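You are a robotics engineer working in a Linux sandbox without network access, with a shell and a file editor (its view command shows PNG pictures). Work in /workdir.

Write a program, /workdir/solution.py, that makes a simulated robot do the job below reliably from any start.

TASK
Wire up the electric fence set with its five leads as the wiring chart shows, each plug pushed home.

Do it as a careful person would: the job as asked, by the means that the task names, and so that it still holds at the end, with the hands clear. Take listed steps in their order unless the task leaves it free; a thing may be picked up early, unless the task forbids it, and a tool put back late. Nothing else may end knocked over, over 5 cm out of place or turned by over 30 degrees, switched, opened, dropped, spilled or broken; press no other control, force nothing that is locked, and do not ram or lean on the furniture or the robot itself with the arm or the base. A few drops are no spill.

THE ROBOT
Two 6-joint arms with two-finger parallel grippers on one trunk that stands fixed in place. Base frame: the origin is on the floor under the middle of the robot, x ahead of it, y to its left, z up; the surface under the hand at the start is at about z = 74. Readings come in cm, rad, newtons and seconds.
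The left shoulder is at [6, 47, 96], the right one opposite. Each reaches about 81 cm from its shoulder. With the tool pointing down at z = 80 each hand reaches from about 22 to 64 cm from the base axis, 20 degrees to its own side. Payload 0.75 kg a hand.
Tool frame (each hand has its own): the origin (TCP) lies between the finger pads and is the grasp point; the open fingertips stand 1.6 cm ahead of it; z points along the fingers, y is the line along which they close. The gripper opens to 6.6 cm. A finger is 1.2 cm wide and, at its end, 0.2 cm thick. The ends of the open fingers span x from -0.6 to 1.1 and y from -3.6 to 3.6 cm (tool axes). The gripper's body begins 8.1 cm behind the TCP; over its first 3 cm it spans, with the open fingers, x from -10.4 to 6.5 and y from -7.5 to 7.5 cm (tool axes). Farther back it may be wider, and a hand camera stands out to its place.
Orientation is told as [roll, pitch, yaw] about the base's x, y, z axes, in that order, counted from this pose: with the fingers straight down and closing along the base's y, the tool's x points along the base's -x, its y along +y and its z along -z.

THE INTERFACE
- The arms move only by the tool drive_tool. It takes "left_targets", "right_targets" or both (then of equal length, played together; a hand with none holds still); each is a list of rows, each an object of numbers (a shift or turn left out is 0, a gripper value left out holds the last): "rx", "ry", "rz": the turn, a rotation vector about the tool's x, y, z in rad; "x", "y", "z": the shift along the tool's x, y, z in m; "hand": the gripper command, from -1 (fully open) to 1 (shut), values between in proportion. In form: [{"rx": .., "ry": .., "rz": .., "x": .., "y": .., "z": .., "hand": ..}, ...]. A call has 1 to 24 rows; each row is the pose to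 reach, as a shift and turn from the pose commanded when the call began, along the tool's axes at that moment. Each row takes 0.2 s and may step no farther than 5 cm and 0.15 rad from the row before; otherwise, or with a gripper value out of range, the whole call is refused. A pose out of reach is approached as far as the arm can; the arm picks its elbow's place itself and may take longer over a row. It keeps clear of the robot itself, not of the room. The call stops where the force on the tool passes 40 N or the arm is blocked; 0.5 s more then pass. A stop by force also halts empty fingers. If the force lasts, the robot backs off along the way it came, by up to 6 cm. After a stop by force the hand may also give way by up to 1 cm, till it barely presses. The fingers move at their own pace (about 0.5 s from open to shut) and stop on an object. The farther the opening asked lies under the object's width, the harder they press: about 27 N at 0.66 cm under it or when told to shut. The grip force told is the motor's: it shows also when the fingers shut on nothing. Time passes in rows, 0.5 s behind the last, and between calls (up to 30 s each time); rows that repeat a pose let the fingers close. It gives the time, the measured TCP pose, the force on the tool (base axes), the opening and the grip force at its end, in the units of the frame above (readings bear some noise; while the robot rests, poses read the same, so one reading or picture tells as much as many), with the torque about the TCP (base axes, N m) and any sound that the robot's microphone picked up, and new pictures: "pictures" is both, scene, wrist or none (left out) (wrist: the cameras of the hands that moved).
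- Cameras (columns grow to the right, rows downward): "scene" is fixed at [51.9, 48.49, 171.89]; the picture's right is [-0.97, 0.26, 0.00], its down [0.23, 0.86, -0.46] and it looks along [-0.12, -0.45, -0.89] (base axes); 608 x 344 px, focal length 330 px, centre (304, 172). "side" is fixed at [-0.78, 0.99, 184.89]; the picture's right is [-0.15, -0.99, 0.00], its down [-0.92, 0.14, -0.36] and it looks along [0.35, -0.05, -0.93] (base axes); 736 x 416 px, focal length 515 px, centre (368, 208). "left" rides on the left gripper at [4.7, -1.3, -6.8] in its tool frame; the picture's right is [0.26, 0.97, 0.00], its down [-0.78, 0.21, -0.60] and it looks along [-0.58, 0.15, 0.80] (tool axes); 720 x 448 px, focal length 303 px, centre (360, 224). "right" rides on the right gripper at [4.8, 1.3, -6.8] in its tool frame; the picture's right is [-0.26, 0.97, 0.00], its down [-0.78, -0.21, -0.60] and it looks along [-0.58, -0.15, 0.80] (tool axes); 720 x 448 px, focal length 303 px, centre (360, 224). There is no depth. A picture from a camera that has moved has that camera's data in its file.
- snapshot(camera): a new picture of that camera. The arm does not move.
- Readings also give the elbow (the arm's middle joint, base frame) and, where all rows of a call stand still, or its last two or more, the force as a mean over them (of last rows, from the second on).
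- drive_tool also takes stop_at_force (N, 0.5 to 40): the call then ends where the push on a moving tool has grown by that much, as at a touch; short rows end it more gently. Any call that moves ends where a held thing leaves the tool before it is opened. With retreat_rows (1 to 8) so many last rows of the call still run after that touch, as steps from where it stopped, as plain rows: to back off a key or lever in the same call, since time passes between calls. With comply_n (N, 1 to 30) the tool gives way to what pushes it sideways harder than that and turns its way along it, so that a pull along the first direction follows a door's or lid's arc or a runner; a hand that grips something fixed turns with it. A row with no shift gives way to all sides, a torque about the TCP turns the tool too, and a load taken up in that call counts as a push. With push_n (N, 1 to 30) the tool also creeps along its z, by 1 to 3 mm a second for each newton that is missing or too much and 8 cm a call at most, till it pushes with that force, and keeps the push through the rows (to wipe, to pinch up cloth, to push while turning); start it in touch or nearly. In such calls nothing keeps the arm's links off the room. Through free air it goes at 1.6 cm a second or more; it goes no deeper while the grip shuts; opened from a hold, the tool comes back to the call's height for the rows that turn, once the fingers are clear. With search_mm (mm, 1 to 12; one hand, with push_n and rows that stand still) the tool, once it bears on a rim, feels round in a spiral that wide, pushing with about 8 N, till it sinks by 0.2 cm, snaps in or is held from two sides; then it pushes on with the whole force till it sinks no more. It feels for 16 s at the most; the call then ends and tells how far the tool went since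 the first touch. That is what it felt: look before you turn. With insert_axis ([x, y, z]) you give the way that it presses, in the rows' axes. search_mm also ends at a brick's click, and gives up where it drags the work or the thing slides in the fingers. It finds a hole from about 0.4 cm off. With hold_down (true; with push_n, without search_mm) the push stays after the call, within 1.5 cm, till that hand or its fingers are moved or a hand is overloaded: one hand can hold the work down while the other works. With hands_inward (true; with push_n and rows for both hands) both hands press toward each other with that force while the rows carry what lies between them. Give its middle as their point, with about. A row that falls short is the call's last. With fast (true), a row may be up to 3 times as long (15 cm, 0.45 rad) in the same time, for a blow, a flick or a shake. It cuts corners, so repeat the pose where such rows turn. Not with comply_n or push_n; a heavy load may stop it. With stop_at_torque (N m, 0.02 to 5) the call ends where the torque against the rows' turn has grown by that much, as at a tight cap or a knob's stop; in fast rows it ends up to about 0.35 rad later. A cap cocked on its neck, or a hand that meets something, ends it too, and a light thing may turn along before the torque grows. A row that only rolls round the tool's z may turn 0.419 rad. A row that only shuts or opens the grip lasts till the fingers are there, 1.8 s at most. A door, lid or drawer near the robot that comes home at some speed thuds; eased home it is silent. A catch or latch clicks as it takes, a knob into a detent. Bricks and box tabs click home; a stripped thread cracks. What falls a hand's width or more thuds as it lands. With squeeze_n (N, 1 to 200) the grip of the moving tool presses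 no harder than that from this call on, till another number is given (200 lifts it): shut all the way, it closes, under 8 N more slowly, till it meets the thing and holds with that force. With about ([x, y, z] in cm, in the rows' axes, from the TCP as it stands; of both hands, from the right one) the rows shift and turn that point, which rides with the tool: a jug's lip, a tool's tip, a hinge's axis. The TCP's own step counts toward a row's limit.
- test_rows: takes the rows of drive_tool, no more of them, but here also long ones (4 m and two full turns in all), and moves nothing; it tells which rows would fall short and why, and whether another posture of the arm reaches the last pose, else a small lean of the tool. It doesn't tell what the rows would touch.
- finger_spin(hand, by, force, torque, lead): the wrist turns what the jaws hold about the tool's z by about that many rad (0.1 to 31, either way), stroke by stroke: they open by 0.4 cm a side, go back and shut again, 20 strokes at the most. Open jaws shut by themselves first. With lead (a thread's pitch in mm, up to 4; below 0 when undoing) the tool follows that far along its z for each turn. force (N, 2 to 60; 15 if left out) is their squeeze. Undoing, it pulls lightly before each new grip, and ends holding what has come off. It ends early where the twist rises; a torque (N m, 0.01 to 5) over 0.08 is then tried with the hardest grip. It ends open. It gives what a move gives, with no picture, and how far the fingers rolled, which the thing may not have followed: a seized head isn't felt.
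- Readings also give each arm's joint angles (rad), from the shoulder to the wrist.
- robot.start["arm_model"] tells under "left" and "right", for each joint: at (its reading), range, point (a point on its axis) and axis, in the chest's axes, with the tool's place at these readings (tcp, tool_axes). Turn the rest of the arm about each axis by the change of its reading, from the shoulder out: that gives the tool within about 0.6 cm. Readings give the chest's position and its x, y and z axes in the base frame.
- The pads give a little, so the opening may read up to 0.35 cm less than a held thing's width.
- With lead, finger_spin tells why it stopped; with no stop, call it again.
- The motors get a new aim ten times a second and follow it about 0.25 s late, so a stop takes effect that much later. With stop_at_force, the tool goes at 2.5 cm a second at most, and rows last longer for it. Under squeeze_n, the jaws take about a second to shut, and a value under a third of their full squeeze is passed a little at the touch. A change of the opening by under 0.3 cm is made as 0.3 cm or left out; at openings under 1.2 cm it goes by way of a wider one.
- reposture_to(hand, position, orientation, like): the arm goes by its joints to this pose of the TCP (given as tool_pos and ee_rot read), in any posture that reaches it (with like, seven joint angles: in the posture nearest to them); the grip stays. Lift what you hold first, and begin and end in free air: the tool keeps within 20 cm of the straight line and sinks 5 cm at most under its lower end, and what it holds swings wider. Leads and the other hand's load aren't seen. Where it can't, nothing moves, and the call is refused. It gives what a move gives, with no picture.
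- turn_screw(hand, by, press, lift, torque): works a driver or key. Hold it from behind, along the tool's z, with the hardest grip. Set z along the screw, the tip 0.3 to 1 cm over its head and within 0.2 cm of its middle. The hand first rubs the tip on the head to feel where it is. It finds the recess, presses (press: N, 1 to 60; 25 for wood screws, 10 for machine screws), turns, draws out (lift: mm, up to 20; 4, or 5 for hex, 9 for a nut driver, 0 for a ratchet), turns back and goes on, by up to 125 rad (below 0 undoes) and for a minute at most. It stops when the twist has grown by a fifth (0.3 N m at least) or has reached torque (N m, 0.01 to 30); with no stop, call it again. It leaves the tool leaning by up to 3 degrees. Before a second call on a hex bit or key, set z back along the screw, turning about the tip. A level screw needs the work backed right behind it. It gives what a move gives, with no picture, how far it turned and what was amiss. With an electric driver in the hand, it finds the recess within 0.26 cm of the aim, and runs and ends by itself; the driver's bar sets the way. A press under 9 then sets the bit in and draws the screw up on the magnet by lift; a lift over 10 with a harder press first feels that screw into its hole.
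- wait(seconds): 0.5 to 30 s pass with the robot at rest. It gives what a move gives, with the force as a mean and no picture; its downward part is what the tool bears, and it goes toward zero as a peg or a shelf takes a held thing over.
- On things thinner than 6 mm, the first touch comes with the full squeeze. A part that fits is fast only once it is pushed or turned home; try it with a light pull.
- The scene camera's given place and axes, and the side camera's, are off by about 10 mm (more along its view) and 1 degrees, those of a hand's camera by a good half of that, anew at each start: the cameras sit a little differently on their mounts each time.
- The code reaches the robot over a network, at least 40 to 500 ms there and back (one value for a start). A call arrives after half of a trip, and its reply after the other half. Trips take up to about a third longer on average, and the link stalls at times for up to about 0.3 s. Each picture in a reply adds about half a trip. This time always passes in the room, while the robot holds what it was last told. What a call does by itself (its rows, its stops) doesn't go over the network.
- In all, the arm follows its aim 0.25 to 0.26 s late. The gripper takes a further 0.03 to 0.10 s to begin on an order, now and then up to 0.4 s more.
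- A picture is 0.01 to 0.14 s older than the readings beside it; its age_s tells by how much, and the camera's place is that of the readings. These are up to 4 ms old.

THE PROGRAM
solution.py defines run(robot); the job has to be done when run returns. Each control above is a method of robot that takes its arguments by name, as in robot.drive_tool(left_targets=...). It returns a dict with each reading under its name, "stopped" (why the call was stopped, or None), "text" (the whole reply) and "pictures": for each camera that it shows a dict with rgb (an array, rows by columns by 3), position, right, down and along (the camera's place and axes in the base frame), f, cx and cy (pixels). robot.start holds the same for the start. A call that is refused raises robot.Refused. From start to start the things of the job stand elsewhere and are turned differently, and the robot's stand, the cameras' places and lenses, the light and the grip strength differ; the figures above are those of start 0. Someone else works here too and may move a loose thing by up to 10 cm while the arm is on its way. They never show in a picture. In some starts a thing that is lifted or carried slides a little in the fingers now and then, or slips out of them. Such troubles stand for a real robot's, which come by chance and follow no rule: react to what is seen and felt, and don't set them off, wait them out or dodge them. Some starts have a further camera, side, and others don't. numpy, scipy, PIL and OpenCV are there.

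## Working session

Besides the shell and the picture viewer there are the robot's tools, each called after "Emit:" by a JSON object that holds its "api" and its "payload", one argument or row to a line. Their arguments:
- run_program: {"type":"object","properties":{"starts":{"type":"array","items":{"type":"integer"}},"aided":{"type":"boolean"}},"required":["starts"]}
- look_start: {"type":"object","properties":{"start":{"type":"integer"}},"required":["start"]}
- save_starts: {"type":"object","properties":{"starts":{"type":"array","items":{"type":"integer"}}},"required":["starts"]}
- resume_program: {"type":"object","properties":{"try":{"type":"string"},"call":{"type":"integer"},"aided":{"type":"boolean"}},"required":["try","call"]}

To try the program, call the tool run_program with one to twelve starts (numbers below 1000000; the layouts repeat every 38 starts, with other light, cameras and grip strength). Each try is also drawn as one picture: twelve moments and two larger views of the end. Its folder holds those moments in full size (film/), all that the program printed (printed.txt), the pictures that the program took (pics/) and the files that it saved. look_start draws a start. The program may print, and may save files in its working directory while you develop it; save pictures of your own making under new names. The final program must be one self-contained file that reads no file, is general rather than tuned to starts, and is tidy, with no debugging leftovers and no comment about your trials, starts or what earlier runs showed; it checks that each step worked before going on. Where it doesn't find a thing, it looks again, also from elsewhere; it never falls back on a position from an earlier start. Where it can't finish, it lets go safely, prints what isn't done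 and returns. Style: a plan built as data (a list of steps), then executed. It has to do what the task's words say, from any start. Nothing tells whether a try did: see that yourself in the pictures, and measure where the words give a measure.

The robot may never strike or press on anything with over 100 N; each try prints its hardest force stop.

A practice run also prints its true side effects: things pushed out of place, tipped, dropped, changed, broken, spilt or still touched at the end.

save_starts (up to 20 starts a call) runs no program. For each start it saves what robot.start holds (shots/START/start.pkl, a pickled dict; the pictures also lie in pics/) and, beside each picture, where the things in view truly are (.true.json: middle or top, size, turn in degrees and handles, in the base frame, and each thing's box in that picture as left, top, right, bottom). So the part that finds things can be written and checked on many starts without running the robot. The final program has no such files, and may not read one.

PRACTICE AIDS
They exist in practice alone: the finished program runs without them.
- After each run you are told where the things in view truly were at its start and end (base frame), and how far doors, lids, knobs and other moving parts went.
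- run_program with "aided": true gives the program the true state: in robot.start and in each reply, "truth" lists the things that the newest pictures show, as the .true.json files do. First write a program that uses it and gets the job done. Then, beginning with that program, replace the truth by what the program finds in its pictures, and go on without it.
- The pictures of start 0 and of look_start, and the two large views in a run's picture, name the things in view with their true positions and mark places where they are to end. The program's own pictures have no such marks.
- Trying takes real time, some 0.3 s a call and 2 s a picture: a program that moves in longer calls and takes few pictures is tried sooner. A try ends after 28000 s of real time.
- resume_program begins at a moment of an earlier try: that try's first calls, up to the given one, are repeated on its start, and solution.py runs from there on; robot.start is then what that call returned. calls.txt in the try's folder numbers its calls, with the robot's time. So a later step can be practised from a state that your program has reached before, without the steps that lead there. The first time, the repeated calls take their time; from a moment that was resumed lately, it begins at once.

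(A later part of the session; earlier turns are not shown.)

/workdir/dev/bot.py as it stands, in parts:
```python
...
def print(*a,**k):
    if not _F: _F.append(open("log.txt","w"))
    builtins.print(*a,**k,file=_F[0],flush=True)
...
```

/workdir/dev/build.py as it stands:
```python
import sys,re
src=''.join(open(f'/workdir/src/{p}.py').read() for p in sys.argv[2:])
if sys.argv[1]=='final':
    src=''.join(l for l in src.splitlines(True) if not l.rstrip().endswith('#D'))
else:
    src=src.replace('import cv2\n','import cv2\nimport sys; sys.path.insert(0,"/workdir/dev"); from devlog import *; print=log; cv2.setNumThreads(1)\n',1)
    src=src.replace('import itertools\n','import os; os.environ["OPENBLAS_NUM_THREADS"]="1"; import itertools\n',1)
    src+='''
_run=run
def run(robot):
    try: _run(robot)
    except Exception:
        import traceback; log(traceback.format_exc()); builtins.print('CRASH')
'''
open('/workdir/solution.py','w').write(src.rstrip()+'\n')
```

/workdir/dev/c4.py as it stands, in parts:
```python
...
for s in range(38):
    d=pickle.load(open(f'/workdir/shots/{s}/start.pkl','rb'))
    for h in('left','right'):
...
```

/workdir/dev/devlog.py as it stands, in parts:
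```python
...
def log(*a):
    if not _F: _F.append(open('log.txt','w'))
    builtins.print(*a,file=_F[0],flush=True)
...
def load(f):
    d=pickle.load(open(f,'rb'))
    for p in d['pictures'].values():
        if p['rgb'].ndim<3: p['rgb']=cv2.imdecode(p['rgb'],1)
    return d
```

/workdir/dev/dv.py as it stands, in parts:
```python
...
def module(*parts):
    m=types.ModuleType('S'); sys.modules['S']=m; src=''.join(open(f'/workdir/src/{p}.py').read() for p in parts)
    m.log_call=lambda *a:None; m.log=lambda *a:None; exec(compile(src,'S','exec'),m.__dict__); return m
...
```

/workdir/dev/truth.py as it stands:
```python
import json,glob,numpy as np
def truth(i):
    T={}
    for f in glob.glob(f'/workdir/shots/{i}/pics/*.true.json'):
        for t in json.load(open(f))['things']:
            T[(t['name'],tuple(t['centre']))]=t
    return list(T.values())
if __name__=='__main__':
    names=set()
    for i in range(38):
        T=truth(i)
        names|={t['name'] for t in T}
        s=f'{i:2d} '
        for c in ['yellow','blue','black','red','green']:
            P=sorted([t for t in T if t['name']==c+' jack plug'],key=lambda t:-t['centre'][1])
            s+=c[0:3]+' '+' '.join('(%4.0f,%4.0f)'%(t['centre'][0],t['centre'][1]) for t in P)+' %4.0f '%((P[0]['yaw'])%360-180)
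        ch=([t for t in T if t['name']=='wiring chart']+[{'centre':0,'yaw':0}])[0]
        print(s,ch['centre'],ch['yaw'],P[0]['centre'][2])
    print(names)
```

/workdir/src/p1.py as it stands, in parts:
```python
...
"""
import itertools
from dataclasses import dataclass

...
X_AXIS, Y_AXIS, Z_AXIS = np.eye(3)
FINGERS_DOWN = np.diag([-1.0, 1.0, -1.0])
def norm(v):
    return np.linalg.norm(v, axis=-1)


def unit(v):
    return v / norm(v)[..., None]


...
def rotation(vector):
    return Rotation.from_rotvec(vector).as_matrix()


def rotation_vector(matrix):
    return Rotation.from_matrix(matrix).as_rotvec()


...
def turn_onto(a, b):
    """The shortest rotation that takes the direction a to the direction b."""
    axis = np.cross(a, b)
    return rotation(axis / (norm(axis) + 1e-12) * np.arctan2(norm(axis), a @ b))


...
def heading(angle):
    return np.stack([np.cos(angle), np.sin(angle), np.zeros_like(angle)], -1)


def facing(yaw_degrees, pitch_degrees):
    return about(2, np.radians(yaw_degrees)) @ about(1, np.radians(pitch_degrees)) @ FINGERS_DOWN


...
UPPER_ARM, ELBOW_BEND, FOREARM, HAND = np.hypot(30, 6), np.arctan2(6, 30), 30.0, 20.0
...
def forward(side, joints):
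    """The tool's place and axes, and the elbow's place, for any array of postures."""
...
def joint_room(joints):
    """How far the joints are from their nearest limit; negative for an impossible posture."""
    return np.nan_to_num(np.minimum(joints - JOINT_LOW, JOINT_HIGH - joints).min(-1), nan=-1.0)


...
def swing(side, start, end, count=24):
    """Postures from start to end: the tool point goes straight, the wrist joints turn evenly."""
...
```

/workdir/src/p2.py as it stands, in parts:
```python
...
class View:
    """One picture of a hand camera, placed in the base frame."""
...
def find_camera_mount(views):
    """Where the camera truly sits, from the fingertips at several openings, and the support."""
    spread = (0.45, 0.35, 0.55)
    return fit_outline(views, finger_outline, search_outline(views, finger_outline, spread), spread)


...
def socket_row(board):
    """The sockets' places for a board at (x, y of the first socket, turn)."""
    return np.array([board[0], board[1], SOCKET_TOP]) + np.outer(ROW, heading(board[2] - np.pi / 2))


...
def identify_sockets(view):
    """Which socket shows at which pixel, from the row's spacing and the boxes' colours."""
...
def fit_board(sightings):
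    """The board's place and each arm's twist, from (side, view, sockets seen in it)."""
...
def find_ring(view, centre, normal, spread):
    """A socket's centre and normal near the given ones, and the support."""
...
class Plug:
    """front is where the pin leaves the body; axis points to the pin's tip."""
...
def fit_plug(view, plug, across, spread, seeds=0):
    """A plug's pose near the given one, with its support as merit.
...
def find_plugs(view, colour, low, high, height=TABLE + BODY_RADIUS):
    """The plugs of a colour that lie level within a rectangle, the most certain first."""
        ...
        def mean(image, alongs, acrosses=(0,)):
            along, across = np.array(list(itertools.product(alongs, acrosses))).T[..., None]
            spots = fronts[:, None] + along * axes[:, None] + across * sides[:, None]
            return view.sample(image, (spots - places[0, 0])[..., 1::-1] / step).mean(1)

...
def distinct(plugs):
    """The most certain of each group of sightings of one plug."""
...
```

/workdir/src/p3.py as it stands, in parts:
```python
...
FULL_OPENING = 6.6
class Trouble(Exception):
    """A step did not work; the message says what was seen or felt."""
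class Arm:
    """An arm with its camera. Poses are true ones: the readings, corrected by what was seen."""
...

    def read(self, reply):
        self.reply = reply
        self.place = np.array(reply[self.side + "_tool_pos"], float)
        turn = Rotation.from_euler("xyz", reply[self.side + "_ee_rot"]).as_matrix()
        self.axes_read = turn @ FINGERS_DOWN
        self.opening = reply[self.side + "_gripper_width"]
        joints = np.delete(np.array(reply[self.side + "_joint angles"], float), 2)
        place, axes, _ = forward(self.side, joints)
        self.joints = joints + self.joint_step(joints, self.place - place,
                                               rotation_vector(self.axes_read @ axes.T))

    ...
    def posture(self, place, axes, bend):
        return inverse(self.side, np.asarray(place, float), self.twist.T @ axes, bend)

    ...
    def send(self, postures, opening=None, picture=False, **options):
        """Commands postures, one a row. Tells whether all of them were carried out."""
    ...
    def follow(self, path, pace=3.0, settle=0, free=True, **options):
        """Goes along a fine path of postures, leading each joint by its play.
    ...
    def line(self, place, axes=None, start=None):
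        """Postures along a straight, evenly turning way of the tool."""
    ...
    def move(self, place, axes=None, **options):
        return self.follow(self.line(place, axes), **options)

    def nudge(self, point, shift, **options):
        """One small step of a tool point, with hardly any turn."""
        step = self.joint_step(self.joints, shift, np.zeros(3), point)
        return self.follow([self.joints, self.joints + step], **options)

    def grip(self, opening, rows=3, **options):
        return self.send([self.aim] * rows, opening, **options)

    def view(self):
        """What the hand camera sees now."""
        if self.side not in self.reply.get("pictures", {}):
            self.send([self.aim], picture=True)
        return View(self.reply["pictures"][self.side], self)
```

```bash
cd /workdir; cat > src/p4.py <<'E'
# ------------------------------------------------------------------------------------- planning

PICK_OPENING, LOOK_OPENING = 2.8, 1.3
STICK_OUT = 0.5  # how far the body of a held plug stands out past the fingertips
BLOCKED = 1000.0  # the cost of what cannot be done


def corners(*spans):
    return np.array(list(itertools.product(*spans)), float)


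GRIPPER = np.vstack([
    corners((-3, 3), np.linspace(-7.5, 7.5, 7), (-8.1, -10)),   # rails
    corners((-10.9, -8.6, -6.3), (-2.2, 0, 2.2), (-9.4, -13)),  # motor
    corners((4.7, 6.6), (-3.3, 0, 3.3), (-6, -8)),              # camera
    corners((-2.6, 2.6), (-3.8, 3.8), (-4.4,)),                 # roots of the fingers
    corners((-3, 3), (-3, 3), (-14, -18, -23)),                 # wrist
])
FINGERTIPS = corners((-0.25, 0.75), (-1.7, 1.7), (FINGER_END,))


@dataclass
class Grasp:
    """A way to take a lying plug: the angle from the fingers to the pin, and the sideways roll."""
    angle: float
    roll: float
    bend: int
    cost: float = 0.0

    def pose(self, plug):
        """The tool's place and axes at which the fingertips just reach what the plug lies on."""
        sine, cosine = np.sin(self.angle), np.cos(self.angle)
        down = rotation(self.roll * plug.axis) @ unit(plug.axis[2] * plug.axis - Z_AXIS)
        x, z = sine * plug.axis - cosine * down, cosine * plug.axis + sine * down
        ahead = (FINGER_MIDDLE + FINGER_HALF_WIDTH) * sine + FINGER_END * cosine + STICK_OUT
        below = (FINGER_MIDDLE - FINGER_HALF_WIDTH) * -cosine + FINGER_END * sine - BODY_RADIUS
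        return plug.front - ahead * plug.axis - below * down, np.array([x, np.cross(z, x), z]).T

    def hover(self, plug):
        place, axes = self.pose(plug)
        return place - 3.5 * axes[:, 2] + 1.5 * Z_AXIS, axes

    @property
    def held(self):
        """The plug in the tool's frame."""
        plug = Plug(np.zeros(3), X_AXIS)
        place, axes = self.pose(plug)
        return Plug(-place @ axes, plug.axis @ axes)


class Room:
    """What the arms must keep clear of, and ways around it."""

    def __init__(self, board=(55, 27, 0)):
        self.sockets = socket_row(board)
        self.taken = []  # the places of the sockets with a plug in them

    def obstacles(self):
        far, low, high = 500, self.sockets.min(0), self.sockets.max(0)
        boxes = [((-far, -far, 0), (far, far, TABLE)),
                 ((-far, -far, 0), (17.3, far, 85)),                        # the robot's stand
                 ((high[0] + 8, -far, 0), (far, far, 102)),                 # chart and solar panel
                 (low - [5.2, 5, 9], high + [5.2, 5, -5]),                  # the board
                 (low - [3.7, 3.2, 9], high + [3.7, 3.2, 0])]               # the boxes
        boxes += [(socket - 0.8, socket + [0.8, 0.8, 5]) for socket in self.taken]
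        return np.array(boxes, float)

    def distance(self, points, skip_table=False):
        """The least distance of a set of points from the obstacles; negative inside one."""
        boxes = self.obstacles()[int(skip_table):]
        out = np.maximum(boxes[:, 0] - points[..., None, :], points[..., None, :] - boxes[:, 1])
        return (norm(np.maximum(out, 0)) + np.minimum(out.max(-1), 0)).min((-1, -2))

    def clearance(self, arm, joints, extra=None):
        place, axes, elbow = forward(arm.side, joints)
        shape = GRIPPER if extra is None else np.vstack([GRIPPER, extra])
        points = place[..., None, :] + shape @ np.swapaxes(arm.twist @ axes, -1, -2)
        wrist = place - HAND * axes[..., 2]
        forearm = np.stack([wrist + share * (elbow - wrist) for share in (0, 0.3, 0.6)], -2)
        return np.minimum(self.distance(points), self.distance(forearm) - 3.5)

    def posture_cost(self, arm, joints):
        """High near the joints' limits, a stretched arm, a straight wrist and obstacles."""
        usable = joint_room(joints) > 0.06
        joints = np.nan_to_num(joints)
        clearance = self.clearance(arm, joints)
        cost = (8 * np.maximum(0, 0.3 - joint_room(joints)) + 6 * np.maximum(0, 0.6 - joints[..., 2])
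                + 8 * np.maximum(0, 0.35 - abs(joints[..., 4])) + 2 * np.maximum(0, 2 - clearance))
        return np.where(usable & (clearance > 0.6) & (joints[..., 2] > 0.33), cost, BLOCKED)

    def upright(self, arm, held, tip):
        """Postures that hold a plug upright with its tip at a place, and their costs."""
        yaws, postures = np.arange(-36, 37, 12), []
        for yaw in yaws:
            axes = facing(yaw, -55)
            axes = turn_onto(axes @ held.axis, -Z_AXIS) @ axes
            place = tip - axes @ held.at(PIN_LENGTH)
            postures += [arm.posture(place, axes, bend) for bend in (1, -1)]
        postures = np.array(postures)
        return postures, self.posture_cost(arm, postures) + (yaws.repeat(2) / 28) ** 2

    def insertions(self, arm, held, socket):
        """Postures for the first look at a socket, and the costs of plugging in from them."""
        postures, cost = self.upright(arm, held, socket + [-5.5, 0, 2.5])
        return postures, np.maximum(cost, self.upright(arm, held, socket - [0, 0, 1.5])[1])

    def grasp(self, arm, plug, socket=None):
        """The best grasp of a plug: one for plugging it into socket or, with none, for moving it."""
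        angles, rolls = ((55, 61), (0, -9, 9, -17, 17)) if socket is not None else \
            ((90, 75), (0, -12, 12, -22, 22))
        grasps = [Grasp(np.radians(angle), np.radians(roll), bend, abs(angle - angles[0]) / 10
                        + (roll / 13) ** 2) for angle in angles for roll in rolls for bend in (1, -1)]
        poses = [(grasp.pose(plug), grasp.hover(plug)) for grasp in grasps]
        postures = np.array([[arm.posture(*pose, grasp.bend) for pose in pair]
                             for grasp, pair in zip(grasps, poses)])
        costs = self.posture_cost(arm, postures).max(1)
        costs[abs(postures[:, 0] - postures[:, 1]).max(1) > 0.8] = BLOCKED
        tips = np.array([place + FINGERTIPS @ axes.T for (place, axes), _ in poses])
        costs += 5 * np.maximum(0, 0.6 - self.distance(tips, skip_table=True))
        if socket is not None:
            ends, end_costs = self.insertions(arm, grasps[0].held, socket)
            travel = np.nan_to_num(abs(postures[:, :1, 3:] - ends[:, 3:]).sum(-1), nan=BLOCKED)
            costs += (end_costs + 0.25 * travel).min(1)
        for grasp, cost in zip(grasps, costs):
            grasp.cost += cost
        return min(grasps, key=lambda grasp: grasp.cost)

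    def way(self, arm, goal, held=None):
        """A clear path to a posture: straight there if that is free, otherwise higher up."""
        extra = FINGERTIPS if held is None else np.vstack([FINGERTIPS, held.at(PIN_LENGTH)])
        ends = np.array([arm.joints, goal])
        needed = min(2.0, self.clearance(arm, ends, extra).min() - 0.25)
        places, best = forward(arm.side, ends)[0], (-np.inf, None)
        for height in (0, 82, 86, 90, 95, 102):
            first, last = (arm.line(np.r_[place[:2], max(place[2], height)], start=joints)
                           for place, joints in zip(places, ends))
            middle = swing(arm.side, first[-1], last[-1])
            path = np.vstack([first, middle, last[::-1]])
            room = joint_room(path).min() - min(0.03, joint_room(ends).min() - 0.01)
            slack = min(self.clearance(arm, path, extra).min() - needed, 20 * room)
            if slack >= 0:
                return path
            best = max(best, (slack, path), key=lambda entry: entry[0])
        if best[0] + needed < min(0.3, needed):
            raise Trouble("no clear way for the arm")
        return best[1]


def towed(plug, way, length):
    """Where a lying plug ends up when the other end of its cord is carried along a way."""
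    rear, middle = plug.at(-BODY_LENGTH - BOOT_LENGTH)[:2], plug.front[:2]
    for start, end in zip(way, way[1:]):
        for place in np.linspace(start, end, 12):
            reach = np.sqrt(max(length**2 - (place[2] + 2 - TABLE) ** 2, 25))
            pull = place[:2] - rear
            rear = rear + unit(pull) * max(0, norm(pull) - reach)
            middle = rear + unit(middle - rear) * (BODY_LENGTH + BOOT_LENGTH)
    return Plug(np.r_[middle, TABLE + BODY_RADIUS], np.r_[unit(middle - rear), 0])


E
cat > src/p5.py <<'E'
# -------------------------------------------------------------------------------------- the job


@dataclass
class Lead:
    colour: str
    sockets: tuple
    cord: float  # how far the cord reaches between the boots
    sides: tuple


# The wiring chart.
LEADS = [
    Lead("yellow", ("PAINEL SOL", "REGULADOR SOL"), 24.0, ("left",)),
    Lead("blue", ("BATERIA 12 V", "REGULADOR BAT"), 24.0, ("left",)),
    Lead("black", ("REGULADOR CARGA", "ELETRIFICADOR 12 V"), 18.0, ("right", "left")),
    Lead("red", ("ELETRIFICADOR CERCA", "TESTE CERCA"), 24.0, ("right",)),
    Lead("green", ("ELETRIFICADOR TERRA", "TESTE TERRA"), 24.0, ("right",)),
]
OUTWARD = {"left": 1, "right": -1}
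CERTAIN = 0.52  # the merit from which a sighting counts as a plug


class Job:
    def __init__(self, robot):
        self.arms = {side: Arm(robot, side) for side in OUTWARD}
        self.room = Room()
        self.loose = {lead.colour: [] for lead in LEADS}
        self.seated = {}  # socket name -> colour

    def socket(self, name):
        return self.room.sockets[list(SOCKET_NAMES).index(name)]

    def open_sockets(self, lead):
        return [name for name in lead.sockets if name not in self.seated]

    # moving

    @staticmethod
    def check(arm, done):
        if not done:
            raise Trouble(f"the {arm.side} arm stopped: {arm.reply['stopped'] or 'out of reach'}")

    def travel(self, arm, goal, held=None, **options):
        if joint_room(goal) < 0:
            raise Trouble(f"the {arm.side} arm does not reach there")
        pace = 3.5 if held is None else 2.0
        self.check(arm, arm.follow(self.room.way(arm, goal, held), pace, **options))

    def park(self, side):
        arm = self.arms[side]
        goal = arm.posture([34, 50 * OUTWARD[side], 104], FINGERS_DOWN, 1)
        if abs(goal - arm.joints).max() > 0.15:
            self.travel(arm, goal)

    def take_arm(self, side):
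        """One arm works at a time, the other waits at its own end of the table."""
        self.park("left" if side == "right" else "right")
        return self.arms[side]

    def look_down(self, arm, x, y, opening=LOOK_OPENING):
        """A view of the strip of table around x, taken from as near above y as the arm gets."""
        out = OUTWARD[arm.side]
        for back, pitch in itertools.product(range(0, 40, 4), (5, -5)):
            place = [max(x - 4 + 0.5 * (pitch - 5), 24), y + out * back, 105]
            goal = arm.posture(place, facing(-15 * out, pitch + max(0, 28 - x)), 1)
            if joint_room(goal) > 0.1 and goal[2] > 0.5:
                self.travel(arm, goal, opening=opening, settle=1, picture=True)
                return arm.view()
        raise Trouble("no place to look from")

    # finding things

    def calibrate(self, arm, y):
        """Finds where the hand's camera sits on its mount."""
        for x in (30, 34, 27):
            wide = self.look_down(arm, x, y, FULL_OPENING)
            arm.grip(LOOK_OPENING, 4, picture=True)
            shift, support = find_camera_mount([wide, arm.view()])
            log("mount", arm.side, shift, "%.2f" % support)  #D
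            if support > 0.45:
                arm.mount = arm.mount + shift
                return
        raise Trouble(f"the {arm.side} camera does not show the fingertips")

    def survey(self):
        """Finds the board, how each camera is turned, and the loose plugs."""
        sightings, replies = [], []
        for side, y in (("right", -30), ("left", 16)):
            arm = self.take_arm(side) if side == "left" else self.arms[side]
            self.calibrate(arm, y)
            replies.append((side, arm.reply))
            count = 0
            for k, (x, aside) in enumerate(((40, 0), (49, 0), (58, 0), (53, 10), (45, -10), (56, -8))):
                view = self.look_down(arm, x, y + aside)
                seen = identify_sockets(view)
                replies.append((side, arm.reply))
                if len(seen) >= 4:
                    sightings.append((side, view, seen))
                    count += 1
                if count >= 2 and k >= 1:
                    break
            if not count:
                raise Trouble(f"the {side} camera finds no sockets")
        board, twists = fit_board(sightings)
        log("board", board, {h: np.degrees(rotation_vector(t)) for h, t in twists.items()}, [(h[0], list(s)) for h, _, s in sightings])  #D
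        self.room = Room(board)
        for side, twist in twists.items():
            self.arms[side].twist = twist
        views = [self.arms[side].view_in(reply) for side, reply in replies]
        for lead in LEADS:
            self.loose[lead.colour] = distinct(
                [plug for view in views for plug in self.plugs_in(view, lead)])[:2]
            log("loose", lead.colour, [(p.middle, round(p.merit, 2)) for p in self.loose[lead.colour]])  #D

    def plugs_in(self, view, lead):
        x, y = self.room.sockets[:, 0].mean(), self.room.sockets[:, 1]
        plugs = find_plugs(view, lead.colour, (x - 31, y[-1] - 30), (x - 3.5, y[0] + 30))
        return [plug for plug in plugs if plug.merit > CERTAIN]

    def find_loose(self, arm, lead):
        """Looks for the lead's loose plugs: where they should be first, then all around."""
        wanted = len(self.open_sockets(lead))
        x, y, _ = np.mean([self.socket(name) for name in lead.sockets], 0)
        known = [plug.middle[:2] for plug in self.loose[lead.colour]]
        spots = [np.mean(known, 0)] * bool(known) + known * (len(known) > 1)
        spots += [(x - back, y + aside) for aside in (0, 14, -14) for back in (14, 24, 6)]
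        found = []
        for spot in spots:
            found = distinct(found + self.plugs_in(self.look_down(arm, *spot), lead))
            if len(found) >= wanted:
                break
        if not found:
            raise Trouble(f"no loose {lead.colour} plug is in sight")
        self.loose[lead.colour] = found[:wanted]
        log("found", lead.colour, [(p.middle, p.axis, round(p.merit, 2)) for p in found], "expected", known); log_truth(arm, lead.colour)  #D
        return found[:wanted]

    def refind(self, arm, lead, plug, within):
        """The plug as the camera shows it from close by."""
        view = arm.view()
        middle = plug.middle
        plugs = find_plugs(view, lead.colour, middle[:2] - within, middle[:2] + within, middle[2])
        plugs = [seen for seen in plugs if seen.merit > 0.35 and seen.axis @ plug.axis > 0]
        if not plugs:
            raise Trouble(f"the {lead.colour} plug is no longer where it lay")
        seen = fit_plug(view, plugs[0], np.cross(Z_AXIS, plugs[0].axis), (0.4, 0.4, 0.6, 0.1, 0.1), 1)
        log("   refind", seen.middle, seen.axis, "moved", seen.middle - middle, "%.2f" % seen.merit)  #D
        return seen

    # choosing

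    def grasp_cost(self, arm, plug, socket, anchor=None):
        """The cost of taking a plug to a socket, with its other end in the socket at anchor."""
        cost = self.room.grasp(arm, plug, socket).cost
        if anchor is not None:
            cost += max(0, 9 - norm((plug.at(-16) - anchor)[:2]))
        return cost

    def choose_first(self, lead, plugs):
        """The arm, plug, socket and way that leave the other plug lying well for its turn."""
        options = []
        for side, plug, names in itertools.product(lead.sides, plugs, itertools.permutations(lead.sockets)):
            arm, (first, second) = self.arms[side], map(self.socket, names)
            cost = min(self.grasp_cost(arm, plug, first), DETOUR + self.room.grasp(arm, plug).cost
                       + self.room.insertions(arm, Grasp(np.radians(55), 0, 1).held, first)[1].min())
            other = next((one for one in plugs if one is not plug), None)
            if other is None:
                options.append((cost, side, plug, names[0], None, None))
                continue
            if (plug.front[1] - other.front[1]) * (first[1] - second[1]) < 0:
                continue
            self.room.taken.append(first)
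            away = np.sign(first[1] - other.front[1])
            for back, beyond in ((6, 0), (12, 0), (12, 4), (18, 2), (18, 6)):
                via = first + [-back, away * beyond, 2.5]
                if self.room.upright(arm, Grasp(np.radians(55), 0, 1).held, via)[1].min() > 10:
                    continue
                after = towed(other, [plug.middle + 5 * Z_AXIS, via + 5 * Z_AXIS, first + 5 * Z_AXIS], lead.cord)
                later = min(DETOUR, self.grasp_cost(self.arms[lead.sides[0]], after, second, first))
                options.append((cost + later + 0.02 * (back + beyond), side, plug, names[0], via, after))
            self.room.taken.pop()
        if not options or min(option[0] for option in options) >= BLOCKED:
            raise Trouble(f"no arm gets at a {lead.colour} plug")
        log("options", [(round(o[0], 1), o[1][0], round(o[2].middle[1]), o[3], o[4]) for o in sorted(options, key=lambda o: o[0])[:3]])  #D
        return min(options, key=lambda option: option[0])[1:]

    def choose_spot(self, arm, lead, plug, grasp, socket, anchor):
        """A free place on the table from which the plug can be taken to the socket."""
        cords = [np.linspace(plugs[0].front, plugs[-1].front, 12) for colour, plugs in self.loose.items()
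                 if plugs and colour != lead.colour]
        others = np.vstack(cords + [np.zeros((1, 3))])
        centre = plug.front if anchor is None else anchor
        now, options = np.arctan2(plug.axis[1], plug.axis[0]), []
        for back, aside, turn in itertools.product(range(10, 25, 3), range(-15, 16, 5), (-110, -90, -70, 70, 90, 110)):
            spot = Plug(np.array([socket[0] - back, centre[1] + aside, TABLE + BODY_RADIUS]),
                        heading(np.radians(turn)))
            swivel = abs((np.radians(turn) - now + np.pi) % (2 * np.pi) - np.pi)
            if anchor is not None and norm(spot.at(-3.7) - anchor - 4 * Z_AXIS) > lead.cord - 2:
                continue
            crowding = max(0, 4 - norm(others - spot.middle).min())
            options.append((0.08 * norm(spot.front - plug.front) + swivel + crowding, spot))
        best = (BLOCKED, None, None)
        for cost, spot in sorted(options, key=lambda option: option[0])[:60]:
            if cost < best[0]:
                goals = np.array([arm.posture(*Grasp(grasp.angle, 0, bend).hover(spot), bend) for bend in (1, -1)])
                costs = self.room.posture_cost(arm, goals) + np.nan_to_num(0.3 * abs(goals - arm.joints).sum(1))
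                cost += costs.min() + self.grasp_cost(arm, spot, socket, anchor)
                best = min(best, (cost, spot, goals[costs.argmin()]), key=lambda option: option[0])
        if best[1] is None:
            raise Trouble(f"no room to lay the {lead.colour} plug down")
        log("spot", best[1].front, best[1].axis, "cost %.1f" % best[0])  #D
        return best[1:]

    # handling a plug

    def pick(self, arm, lead, plug, socket):
        """Takes a lying plug and lifts it a little. Gives the grasp and the plug in the tool's frame."""
        for _ in range(3):
            grasp = self.room.grasp(arm, plug, socket)
            log("grasp", np.degrees([grasp.angle, grasp.roll]), grasp.bend, "cost %.1f" % grasp.cost)  #D
            if grasp.cost >= BLOCKED:
                raise Trouble(f"the {lead.colour} plug lies out of the gripper's way")
            goal = arm.posture(*grasp.hover(plug), grasp.bend)
            self.travel(arm, goal, opening=PICK_OPENING, settle=1, picture=True)
            before, plug = plug, self.refind(arm, lead, plug, 6)
            if norm(plug.middle - before.middle) < 2.5 and plug.axis @ before.axis > 0.97:
                break
        for _ in range(3):
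            place, axes = grasp.pose(plug)
            self.check(arm, arm.move(place + 1.7 * Z_AXIS, axes, pace=1.5, settle=1, picture=True))
            before, plug = plug, self.refind(arm, lead, plug, 2)
            place, axes = grasp.pose(plug)
            if norm((place - arm.place)[:2]) < 0.6 and plug.axis @ before.axis > 0.995:
                break
        self.check(arm, arm.move(place + 1.1 * Z_AXIS, axes, pace=1.0))
        self.check(arm, arm.move(place - 0.1 * Z_AXIS, axes, pace=0.5))
        log("   at grasp, miss", axes.T @ (arm.place - place), "up %.2f" % (arm.place - place)[2])  #D
        self.check(arm, arm.move(place - 0.25 * Z_AXIS, axes, pace=0.5, free=False))
        arm.grip(0, 4)
        if not 1.1 < arm.opening < 1.5:
            arm.grip(PICK_OPENING)
            raise Trouble(f"the fingers did not close on the {lead.colour} plug alone")
        self.check(arm, arm.move(arm.place + 3.5 * Z_AXIS, pace=1.0, settle=1, picture=True))
        return grasp, self.see_held(arm, grasp.held, (0.3, 0.3, 0.08, 0.15, 0.03))

    @staticmethod
    def see_held(arm, held, spread):
        """The held plug in the tool's frame, as the camera shows it."""
        view, place, axes = arm.view(), arm.place, arm.axes
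        guess = Plug(place + axes @ held.front, axes @ held.axis)
        seen = fit_plug(view, guess, np.cross(axes[:, 1], guess.axis), spread, 2)
        held = Plug((seen.front - place) @ axes, seen.axis @ axes, seen.merit)
        log("   held", held.front, "s %.2f angle %.1f skew %.1f" % (held.front @ held.axis, np.degrees(np.arctan2(held.axis[0], held.axis[2])), np.degrees(held.axis[1])), "tip", held.at(PIN_LENGTH), "%.2f" % held.merit)  #D
        return held

    def lay_down(self, arm, held, spot, goal):
        """Carries the held plug to a spot on the table and lets go of it there."""
        self.travel(arm, goal, held)
        axes = turn_onto(arm.axes @ held.axis, spot.axis) @ arm.axes
        place = spot.front - axes @ held.front
        self.check(arm, arm.move(place + 0.8 * Z_AXIS, axes, pace=1.5))
        self.check(arm, arm.move(place - 0.3 * Z_AXIS, axes, pace=0.5, free=False))
        arm.grip(PICK_OPENING)
        self.check(arm, arm.move(arm.place + 4 * Z_AXIS, pace=1.5))

    def carry(self, arm, held, socket, via):
        """Stands the held plug upright and brings it in front of the socket."""
        goals, costs = self.room.insertions(arm, held, socket)
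        costs = costs + 0.25 * np.nan_to_num(abs(goals - arm.joints)[:, 3:].sum(1))
        best = costs.argmin()
        if costs[best] >= BLOCKED:
            raise Trouble("the plug cannot be held upright over its socket")
        if via is not None:
            stops, costs = self.room.upright(arm, held, via)
            costs = costs + np.nan_to_num(abs(stops - goals[best])[:, 3:].sum(1))
            if costs.min() < BLOCKED:
                self.travel(arm, stops[costs.argmin()], held)
        self.travel(arm, goals[best], held)

    def bring_tip(self, arm, held, place, upright=False, **options):
        axes = turn_onto(arm.axes @ held.axis, -Z_AXIS) @ arm.axes if upright else arm.axes
        self.check(arm, arm.move(place - axes @ held.at(PIN_LENGTH), axes, pace=1.0, **options))

    def see_ring(self, arm, centre, spread):
        """The socket near centre. The arm's twist is set so that the socket's top is level."""
        found, normal, support = find_ring(arm.view(), centre, Z_AXIS, spread)
        log("   ring", found, "moved", found - centre, "tilt", np.degrees(normal[:2]), "%.2f" % support)  #D
        if support < 0.2 or norm(found - centre) > 2.2:
            raise Trouble("the socket does not show")
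        level = turn_onto(normal, Z_AXIS)
        arm.twist = level @ arm.twist
        return arm.place + level @ (found - arm.place)

    def enter(self, arm, held, socket):
        """Lines the pin up with the hole and lowers it in. Gives the held plug and the hole."""
        back = unit(arm.axes[:, 2] * [1, 1, 0])
        aside = np.cross(Z_AXIS, back) * -OUTWARD[arm.side]
        self.bring_tip(arm, held, socket - 5 * back + 1.8 * aside + 2 * Z_AXIS, settle=1, picture=True)
        held = self.see_held(arm, held, (0.15, 0.15, 0.05, 0.1, 0.02))
        hole = self.see_ring(arm, socket, (0.7, 0.7, 0.5))
        for attempt in range(4):
            self.bring_tip(arm, held, hole - 1.6 * back + 1.3 * aside + 0.9 * Z_AXIS, True, settle=1, picture=True)
            held = self.see_held(arm, held, (0.08, 0.08, 0.04, 0.06, 0.02))
            hole = self.see_ring(arm, hole, (0.2, 0.2, 0.2))
            tip = held.at(PIN_LENGTH)
            aim = hole - (0.05, 0.16, -0.06, 0.05)[attempt] * back

            def miss():
                return aim - arm.place - arm.axes @ tip

            self.bring_tip(arm, held, aim + 0.6 * Z_AXIS, True)
            self.check(arm, arm.nudge(tip, miss() + 0.45 * Z_AXIS, settle=1, picture=True))
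            self.see_held(arm, held, (0.05, 0.05, 0.03, 0.03, 0.02))  #D
            seen, _, support = find_ring(arm.view(), hole, Z_AXIS, (0.08, 0.08, 0.08))
            log("   last look", seen - hole, "%.2f" % support)  #D
            if support > 0.2:
                aim, hole = aim + seen - hole, seen
            for _ in range(6):
                if norm(miss()[:2]) < 0.05:
                    break
                self.check(arm, arm.nudge(tip, 0.8 * miss() * [1, 1, 0] - 0.03 * Z_AXIS))
                log("   miss", miss() * 10)  #D
            held_back = 0.0
            while miss()[2] < 0.6 and held_back < 0.45:
                depth = miss()[2]
                self.check(arm, arm.nudge(tip, (0.8 if depth < 0.1 else 0) * miss() * [1, 1, 0] - 0.15 * Z_AXIS))
                held_back = max(0, held_back + 0.12 - (miss()[2] - depth))
                log("   miss", miss() * 10, "held back %.2f" % held_back)  #D
            if miss()[2] > 0.35:
                return held, hole
            arm.view(); log_truth(arm, "")  #D
            self.check(arm, arm.move(arm.place + 1.2 * Z_AXIS, pace=0.6))
        raise Trouble("the pin does not find the hole")

    def press(self, arm, held, hole):
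        """Pushes the entered plug down till it snaps home."""
        def push(force, rows):
            arm.send([arm.aim] * rows, push_n=force, comply_n=1, insert_axis=(-Z_AXIS @ arm.axes).tolist())
            arm.aim = arm.joints
            log("   push", force, "front over hole", (arm.place + arm.axes @ held.front - hole) * 10)  #D
            return "snap" in arm.reply["text"]

        home = any(push(force, 15) for force in (16, 22, 28))
        push(1, 8)
        return home

    def release(self, arm):
        arm.grip(2.6)
        self.check(arm, arm.move(arm.place - 2 * arm.axes[:, 2] + 0.6 * Z_AXIS, pace=0.7))
        self.check(arm, arm.move(arm.place - 5 * arm.axes[:, 2], pace=1.5, picture=True))

    def plug_in(self, lead):
        """One try at getting one more plug of the lead home."""
        names = self.open_sockets(lead)
        arm = self.take_arm(lead.sides[0])
        plugs = self.find_loose(arm, lead)
        anchor = next((self.socket(name) for name in lead.sockets if name in self.seated), None)
        if anchor is None:
            side, plug, name, via, after = self.choose_first(lead, plugs)
        else:
            plug, name, via, after = plugs[0], names[0], None, None
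            side = min(lead.sides, key=lambda side: min(
                self.grasp_cost(self.arms[side], plug, self.socket(name), anchor),
                DETOUR + self.room.insertions(self.arms[side], Grasp(np.radians(55), 0, 1).held, self.socket(name))[1].min()))
        arm, socket = self.take_arm(side), self.socket(name)
        log("plug in", lead.colour, name, side, plug.middle, "via", via, "after", after and (after.middle, after.axis), "cost %.1f" % self.grasp_cost(arm, plug, socket, anchor))  #D
        if self.grasp_cost(arm, plug, socket, anchor) > DETOUR:
            grasp, held = self.pick(arm, lead, plug, None)
            spot, goal = self.choose_spot(arm, lead, plug, grasp, socket, anchor)
            self.lay_down(arm, held, spot, goal)
            plug = spot
        _, held = self.pick(arm, lead, plug, socket)
        self.carry(arm, held, socket, via)
        twist = arm.twist
        try:
            home = self.press(arm, *self.enter(arm, held, socket))
            self.release(arm)
        finally:
            arm.twist = twist
        log_truth(arm, lead.colour)  #D
        self.seated[name] = lead.colour
        self.room.taken.append(socket)
        self.loose[lead.colour] = [after] if after else []
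        print(f"{lead.colour} plug in {name}: {'home' if home else 'NOT home'}")


DETOUR = 6.0


def run(robot):
    job = Job(robot)
    job.survey()
    order = sorted(LEADS, key=lambda lead: (lead.colour == "black", -np.mean([p.front[0] for p in job.loose[lead.colour]] or [0])))
    for lead in order:
        for attempt in range(4):
            if job.open_sockets(lead):
                try:
                    job.plug_in(lead)
                except Trouble as trouble:
                    print("TROUBLE", trouble)
                    for arm in job.arms.values():
                        if arm.reply[arm.side + "_finger_force"] > 5 and arm.opening > 1:
                            return
                        if arm.place[2] < 95:
                            arm.move(arm.place + 4 * Z_AXIS)
    for side in OUTWARD:
        job.park(side)
E
python - <<'E'
s=open('/workdir/src/p3.py').read()
a=s.index("    def read(self, reply):"); b=s.index("        self.opening = reply")
s=s.replace('''        return View(self.reply["pictures"][self.side], self)
''','''        return View(self.reply["pictures"][self.side], self)

    def view_in(self, reply):
        """An earlier reply's picture, placed by what is known of the camera now."""
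        then = copy.copy(self)
        then.read(reply)
        return then.view()
''')
open('/workdir/src/p3.py','w').write(s)
s=open('/workdir/src/p1.py').read()
s=s.replace("import itertools\n","import copy\nimport itertools\n")
open('/workdir/src/p1.py','w').write(s)
s=open('/workdir/dev/build.py').read()
s=s.replace("src.replace('import itertools\\n','import os; os.environ[\"OPENBLAS_NUM_THREADS\"]=\"1\"; import itertools\\n',1)","src.replace('import itertools\\n','import os; os.environ[\"OPENBLAS_NUM_THREADS\"]=\"1\"; import itertools\\n',1)")
open('/workdir/dev/build.py','w').write(s)
open('/workdir/dev/devlog.py','a').write('''
def log_truth(arm,colour):
    T=[(t['name'][:3],t['centre'],t.get('yaw'),t.get('tilt')) for t in arm.reply.get('truth',[]) if 'plug' in t['name'] and colour in t['name']]
    if T and colour: log('   truth',T)
''')
E
cat > dev/plan_test.py <<'E'
from dv import *
import truth, json
S=module('p1','p2','p3','p4','p5'); S.log_truth=lambda *a:None
def true_plugs(s):
    out={}
    for c in('yellow','blue','black','red','green'):
        P=sorted([t for t in truth.truth(s) if t['name']==c+' jack plug'],key=lambda t:-t['centre'][1]); out[c]=[]
        for t,base in zip(P,(90,-90)):
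            a=S.heading(np.radians(base+t['yaw']-180)); out[c].append(S.Plug(np.array(t['centre'])+0.33*a,a))
    return out
def board_of(s):
    P=true_plugs(s); x=max(p.front[0] for c in('yellow','green') for p in P[c]); y=np.mean([p.front[1] for c in P for p in P[c]])
    known={0:(50,27.5),1:(50,32.5),2:(50,27.5),7:(60,22.5),8:(55,32.5),11:(60,22.5),13:(55,22.5),22:(50,27.5),26:(55,27.5),35:(50,37.5),6:(50,17.5),31:(55,32.5),19:(55,22.5)}
    return known.get(s,(max(50,5*round((x+7.5)/5)),5*round((y+36-2.5)/5)+2.5))
if __name__=='__main__':
  for s in map(int,sys.argv[1:]):
    d=pickle.load(open(f'/workdir/shots/{s}/start.pkl','rb')); job=S.Job(types.SimpleNamespace(start=d)); job.room=S.Room((*board_of(s),0)); job.loose=true_plugs(s); out=f'{s} {board_of(s)}'; t0=time.time()
    for lead in sorted(S.LEADS,key=lambda l:(l.colour=='black',-np.mean([p.front[0] for p in job.loose[l.colour]]))):
        try:
            side,plug,name,via,after=job.choose_first(lead,job.loose[lead.colour]); arm=job.arms[side]; so=job.socket(name); other=job.socket([n for n in lead.sockets if n!=name][0])
            c1=job.grasp_cost(arm,plug,so); job.room.taken.append(so); c2=job.grasp_cost(job.arms[lead.sides[0]],after,other,so); c3=job.room.grasp(job.arms[lead.sides[0]],after).cost
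            out+=f' | {lead.colour[:3]} {side[0]}{list(S.SOCKET_NAMES).index(name)} v{so[0]-via[0]:.0f} {min(c1,99):.1f} {min(c2,99):.1f}'+(f'({min(c3,99):.1f})' if c2>6 else ''); job.room.taken.append(other)
        except S.Trouble as e: out+=f' | {lead.colour} {e}'
    print(out,'%.1fs'%(time.time()-t0))
E
cd dev; python plan_test.py $(seq 0 37)
```

```text
0 (50, 27.5) | blu l3 v18 5.1 1.5 | gre r9 v18 2.2 1.8 | yel l2 v18 1.4 0.9 | red r8 v12 0.7 1.0 | bla r4 v6 0.7 99.0(0.0) 1.4s
1 (50, 32.5) | yel l2 v18 1.7 0.9 | gre r9 v18 1.2 0.7 | red r8 v6 0.8 0.9 | blu l1 v6 1.0 0.8 | bla l4 v6 1.4 99.0(0.6) 1.4s
2 (50, 27.5) | gre r9 v18 4.3 0.7 | yel l2 v18 1.7 1.4 | blu l1 v6 1.0 1.0 | red r6 v12 0.7 0.7 | bla r5 v6 1.5 99.0(0.0) 1.3s
3 (50, 27.5) | yel l2 v18 1.3 0.9 | gre r7 v18 1.1 0.7 | red r6 v6 0.8 0.7 | blu l1 v12 99.0 1.4 | bla r5 v6 0.9 99.0(0.0) 1.5s
4 (50, 22.5) | yel l2 v18 1.8 1.4 | gre r9 v18 1.9 0.7 | blu l1 v6 1.0 1.1 | red r8 v6 0.7 0.6 | bla r4 v6 0.9 99.0(0.0) 1.3s
5 (50, 22.5) | gre r9 v18 1.8 1.1 | yel l0 v18 1.5 1.2 | blu l1 v6 1.0 1.4 | red r6 v12 0.7 0.6 | bla r4 v6 1.4 99.0(0.0) 1.4s
6 (50, 17.5) | yel l2 v18 3.0 2.3 | blu l1 v6 0.9 2.2 | gre r9 v6 0.6 0.7 | red r8 v6 0.7 0.6 | bla r4 v6 0.7 99.0(0.0) 1.3s
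7 (60, 22.5) | yel l0 v18 2.9 2.0 | gre r9 v6 0.9 0.7 | blu l1 v6 1.0 2.9 | red r8 v6 0.8 0.9 | bla r4 v6 0.8 99.0(0.0) 1.3s
8 (55, 32.5) | gre r9 v18 1.8 1.2 | yel l2 v18 1.3 0.8 | red r8 v6 0.8 0.9 | blu l1 v6 1.0 0.9 | bla r5 v6 0.9 99.0(0.0) 1.3s
9 (50, 27.5) | gre r9 v18 1.7 0.7 | yel l2 v18 1.5 0.9 | red r6 v12 0.8 0.8 | blu l1 v12 1.0 0.7 | bla r4 v6 1.1 99.0(0.0) 1.3s
10 (50, 27.5) | yel l2 v18 1.8 1.8 | red r6 v18 0.8 0.7 | gre r7 v6 0.7 0.7 | blu l1 v6 1.0 1.0 | bla r5 v6 1.0 99.0(0.0) 1.3s
11 (60, 22.5) | gre r7 v18 2.0 1.8 | yel l0 v18 2.3 2.0 | blu l1 v6 1.1 3.1 | red r6 v6 0.9 0.8 | bla r4 v6 0.6 99.0(0.1) 1.3s
12 (50, 27.5) | yel l2 v18 1.8 0.9 | gre r9 v18 1.1 0.7 | red r6 v18 1.1 0.8 | blu l1 v6 1.0 0.8 | bla r4 v6 1.4 99.0(0.0) 1.4s
13 (55, 22.5) | gre r7 v18 2.5 1.2 | blu l1 v6 1.0 2.6 | red r8 v6 0.7 0.7 | yel l0 v12 1.0 0.9 | bla r5 v6 1.0 99.0(0.0) 1.4s
14 (50, 27.5) | yel l0 v18 1.7 0.9 | gre r7 v6 0.7 0.7 | red r6 v6 0.9 0.7 | blu l1 v12 5.1 1.2 | bla r4 v6 2.3 99.0(0.0) 1.3s
15 (50, 32.5) | yel l2 v18 1.3 0.8 | gre r9 v6 0.7 1.1 | red r8 v6 1.0 1.0 | blu l1 v12 1.4 0.9 | bla r5 v6 4.8 99.0(0.0) 1.3s
16 (50, 17.5) | gre r9 v18 1.7 0.7 | yel l0 v18 1.5 1.1 | red r8 v6 0.7 0.6 | blu l1 v6 0.9 2.5 | bla r4 v6 0.7 99.0(0.0) 1.2s
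17 (50, 27.5) | yel l2 v18 1.9 1.3 | gre r9 v18 1.1 0.7 | blu l1 v6 1.0 0.9 | red r8 v6 0.8 0.7 | bla r4 v6 1.5 99.0(0.0) 1.4s
18 (50, 32.5) | gre r9 v18 2.7 1.3 | yel l2 v18 2.0 0.8 | red r6 v12 0.9 0.9 | blu l3 v12 1.4 1.1 | bla r5 v6 0.9 99.0(0.0) 1.3s
19 (55, 22.5) | yel l2 v18 3.0 2.1 | gre r9 v18 1.9 1.1 | red r6 v6 0.7 0.6 | blu l1 v12 1.3 2.1 | bla r4 v6 0.9 99.0(0.0) 1.4s
20 (50, 27.5) | yel l0 v18 2.0 1.0 | gre r9 v18 1.1 0.7 | red r8 v6 0.8 0.7 | blu l1 v6 1.4 0.8 | bla r4 v6 0.7 99.0(0.0) 1.3s
21 (50, 37.5) | gre r9 v18 1.9 1.2 | yel l0 v18 1.9 0.8 | red r6 v6 0.7 1.0 | blu l1 v12 0.9 0.9 | bla l4 v6 0.9 99.0(1.6) 1.5s
22 (50, 27.5) | red r6 v18 1.9 0.8 | yel l0 v18 2.0 1.0 | gre r9 v18 1.1 1.0 | blu l1 v6 1.0 1.4 | bla r4 v6 1.2 99.0(0.0) 1.4s
23 (55, 22.5) | gre r7 v18 1.1 1.1 | yel l0 v6 1.0 0.8 | red r6 v12 0.7 0.6 | blu l1 v6 1.5 1.8 | bla r4 v6 1.3 99.0(0.0) 1.4s
24 (50, 27.5) | gre r7 v18 1.9 1.2 | yel l2 v18 1.8 1.4 | blu l1 v6 1.0 0.8 | red r6 v6 0.7 0.8 | bla r4 v6 4.2 99.0(0.0) 1.3s
25 (50, 27.5) | yel l2 v18 1.4 0.9 | red r6 v18 0.8 0.8 | gre r7 v6 0.9 0.6 | blu l1 v6 1.5 0.8 | bla r4 v6 0.7 99.0(0.0) 1.5s
26 (55, 27.5) | yel l2 v18 1.2 1.0 | gre r9 v18 1.1 0.8 | red r8 v6 0.7 0.8 | blu l1 v12 1.0 1.1 | bla r5 v6 1.0 99.0(0.0) 1.4s
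27 (50, 27.5) | yel l2 v18 1.8 2.0 | gre r7 v6 0.7 0.7 | red r6 v12 0.7 0.7 | blu l1 v6 1.5 0.8 | bla r5 v6 1.5 99.0(0.0) 1.5s
28 (50, 37.5) | yel l0 v18 1.9 0.8 | gre r9 v6 0.8 0.9 | blu l1 v6 0.9 0.9 | red r8 v6 1.3 0.9 | bla l5 v6 0.9 99.0(0.6) 1.4s
29 (55, 27.5) | gre r9 v18 1.9 1.9 | yel l2 v18 1.8 1.5 | red r6 v6 0.8 0.7 | blu l1 v6 1.0 1.4 | bla r4 v6 0.7 99.0(0.0) 1.4s
30 (50, 27.5) | yel l2 v18 1.8 0.9 | gre r9 v18 1.7 0.7 | red r8 v6 0.8 0.8 | blu l1 v6 1.0 0.8 | bla r4 v6 0.6 99.0(0.0) 1.3s
31 (55, 32.5) | gre r9 v18 1.8 0.8 | yel l0 v18 1.9 0.9 | blu l3 v18 0.7 1.0 | red r8 v6 0.8 0.9 | bla r5 v6 1.0 99.0(0.0) 1.5s
32 (55, 22.5) | gre r9 v18 1.9 1.1 | yel l2 v18 1.8 1.4 | red r8 v6 0.7 0.7 | blu l1 v6 1.0 2.2 | bla r4 v6 1.0 99.0(0.0) 1.2s
33 (55, 27.5) | yel l2 v18 1.7 1.4 | gre r7 v6 0.8 0.7 | red r8 v6 0.7 1.0 | blu l1 v12 1.1 1.7 | bla r5 v6 1.4 99.0(0.0) 1.3s
34 (50, 27.5) | gre r9 v18 1.9 1.1 | yel l2 v18 1.7 0.9 | red r6 v6 0.8 0.7 | blu l1 v6 1.0 0.9 | bla r4 v6 99.0 99.0(0.0) 1.3s
35 (50, 37.5) | gre r9 v18 2.0 0.8 | yel l2 v18 1.3 0.8 | red r8 v6 1.0 0.9 | blu l1 v12 99.0 1.8 | bla r5 v6 0.9 99.0(0.0) 1.4s
36 (50, 22.5) | gre r9 v18 1.5 0.7 | yel l0 v18 1.3 0.9 | red r8 v6 0.7 0.7 | blu l1 v6 1.6 1.0 | bla r5 v6 5.8 99.0(0.0) 1.2s
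37 (50, 27.5) | red r6 v18 2.9 0.8 | yel l0 v18 2.1 1.2 | gre r7 v6 0.8 1.5 | blu l1 v6 1.0 0.9 | bla r5 v6 1.6 99.0(0.0) 1.3s
```

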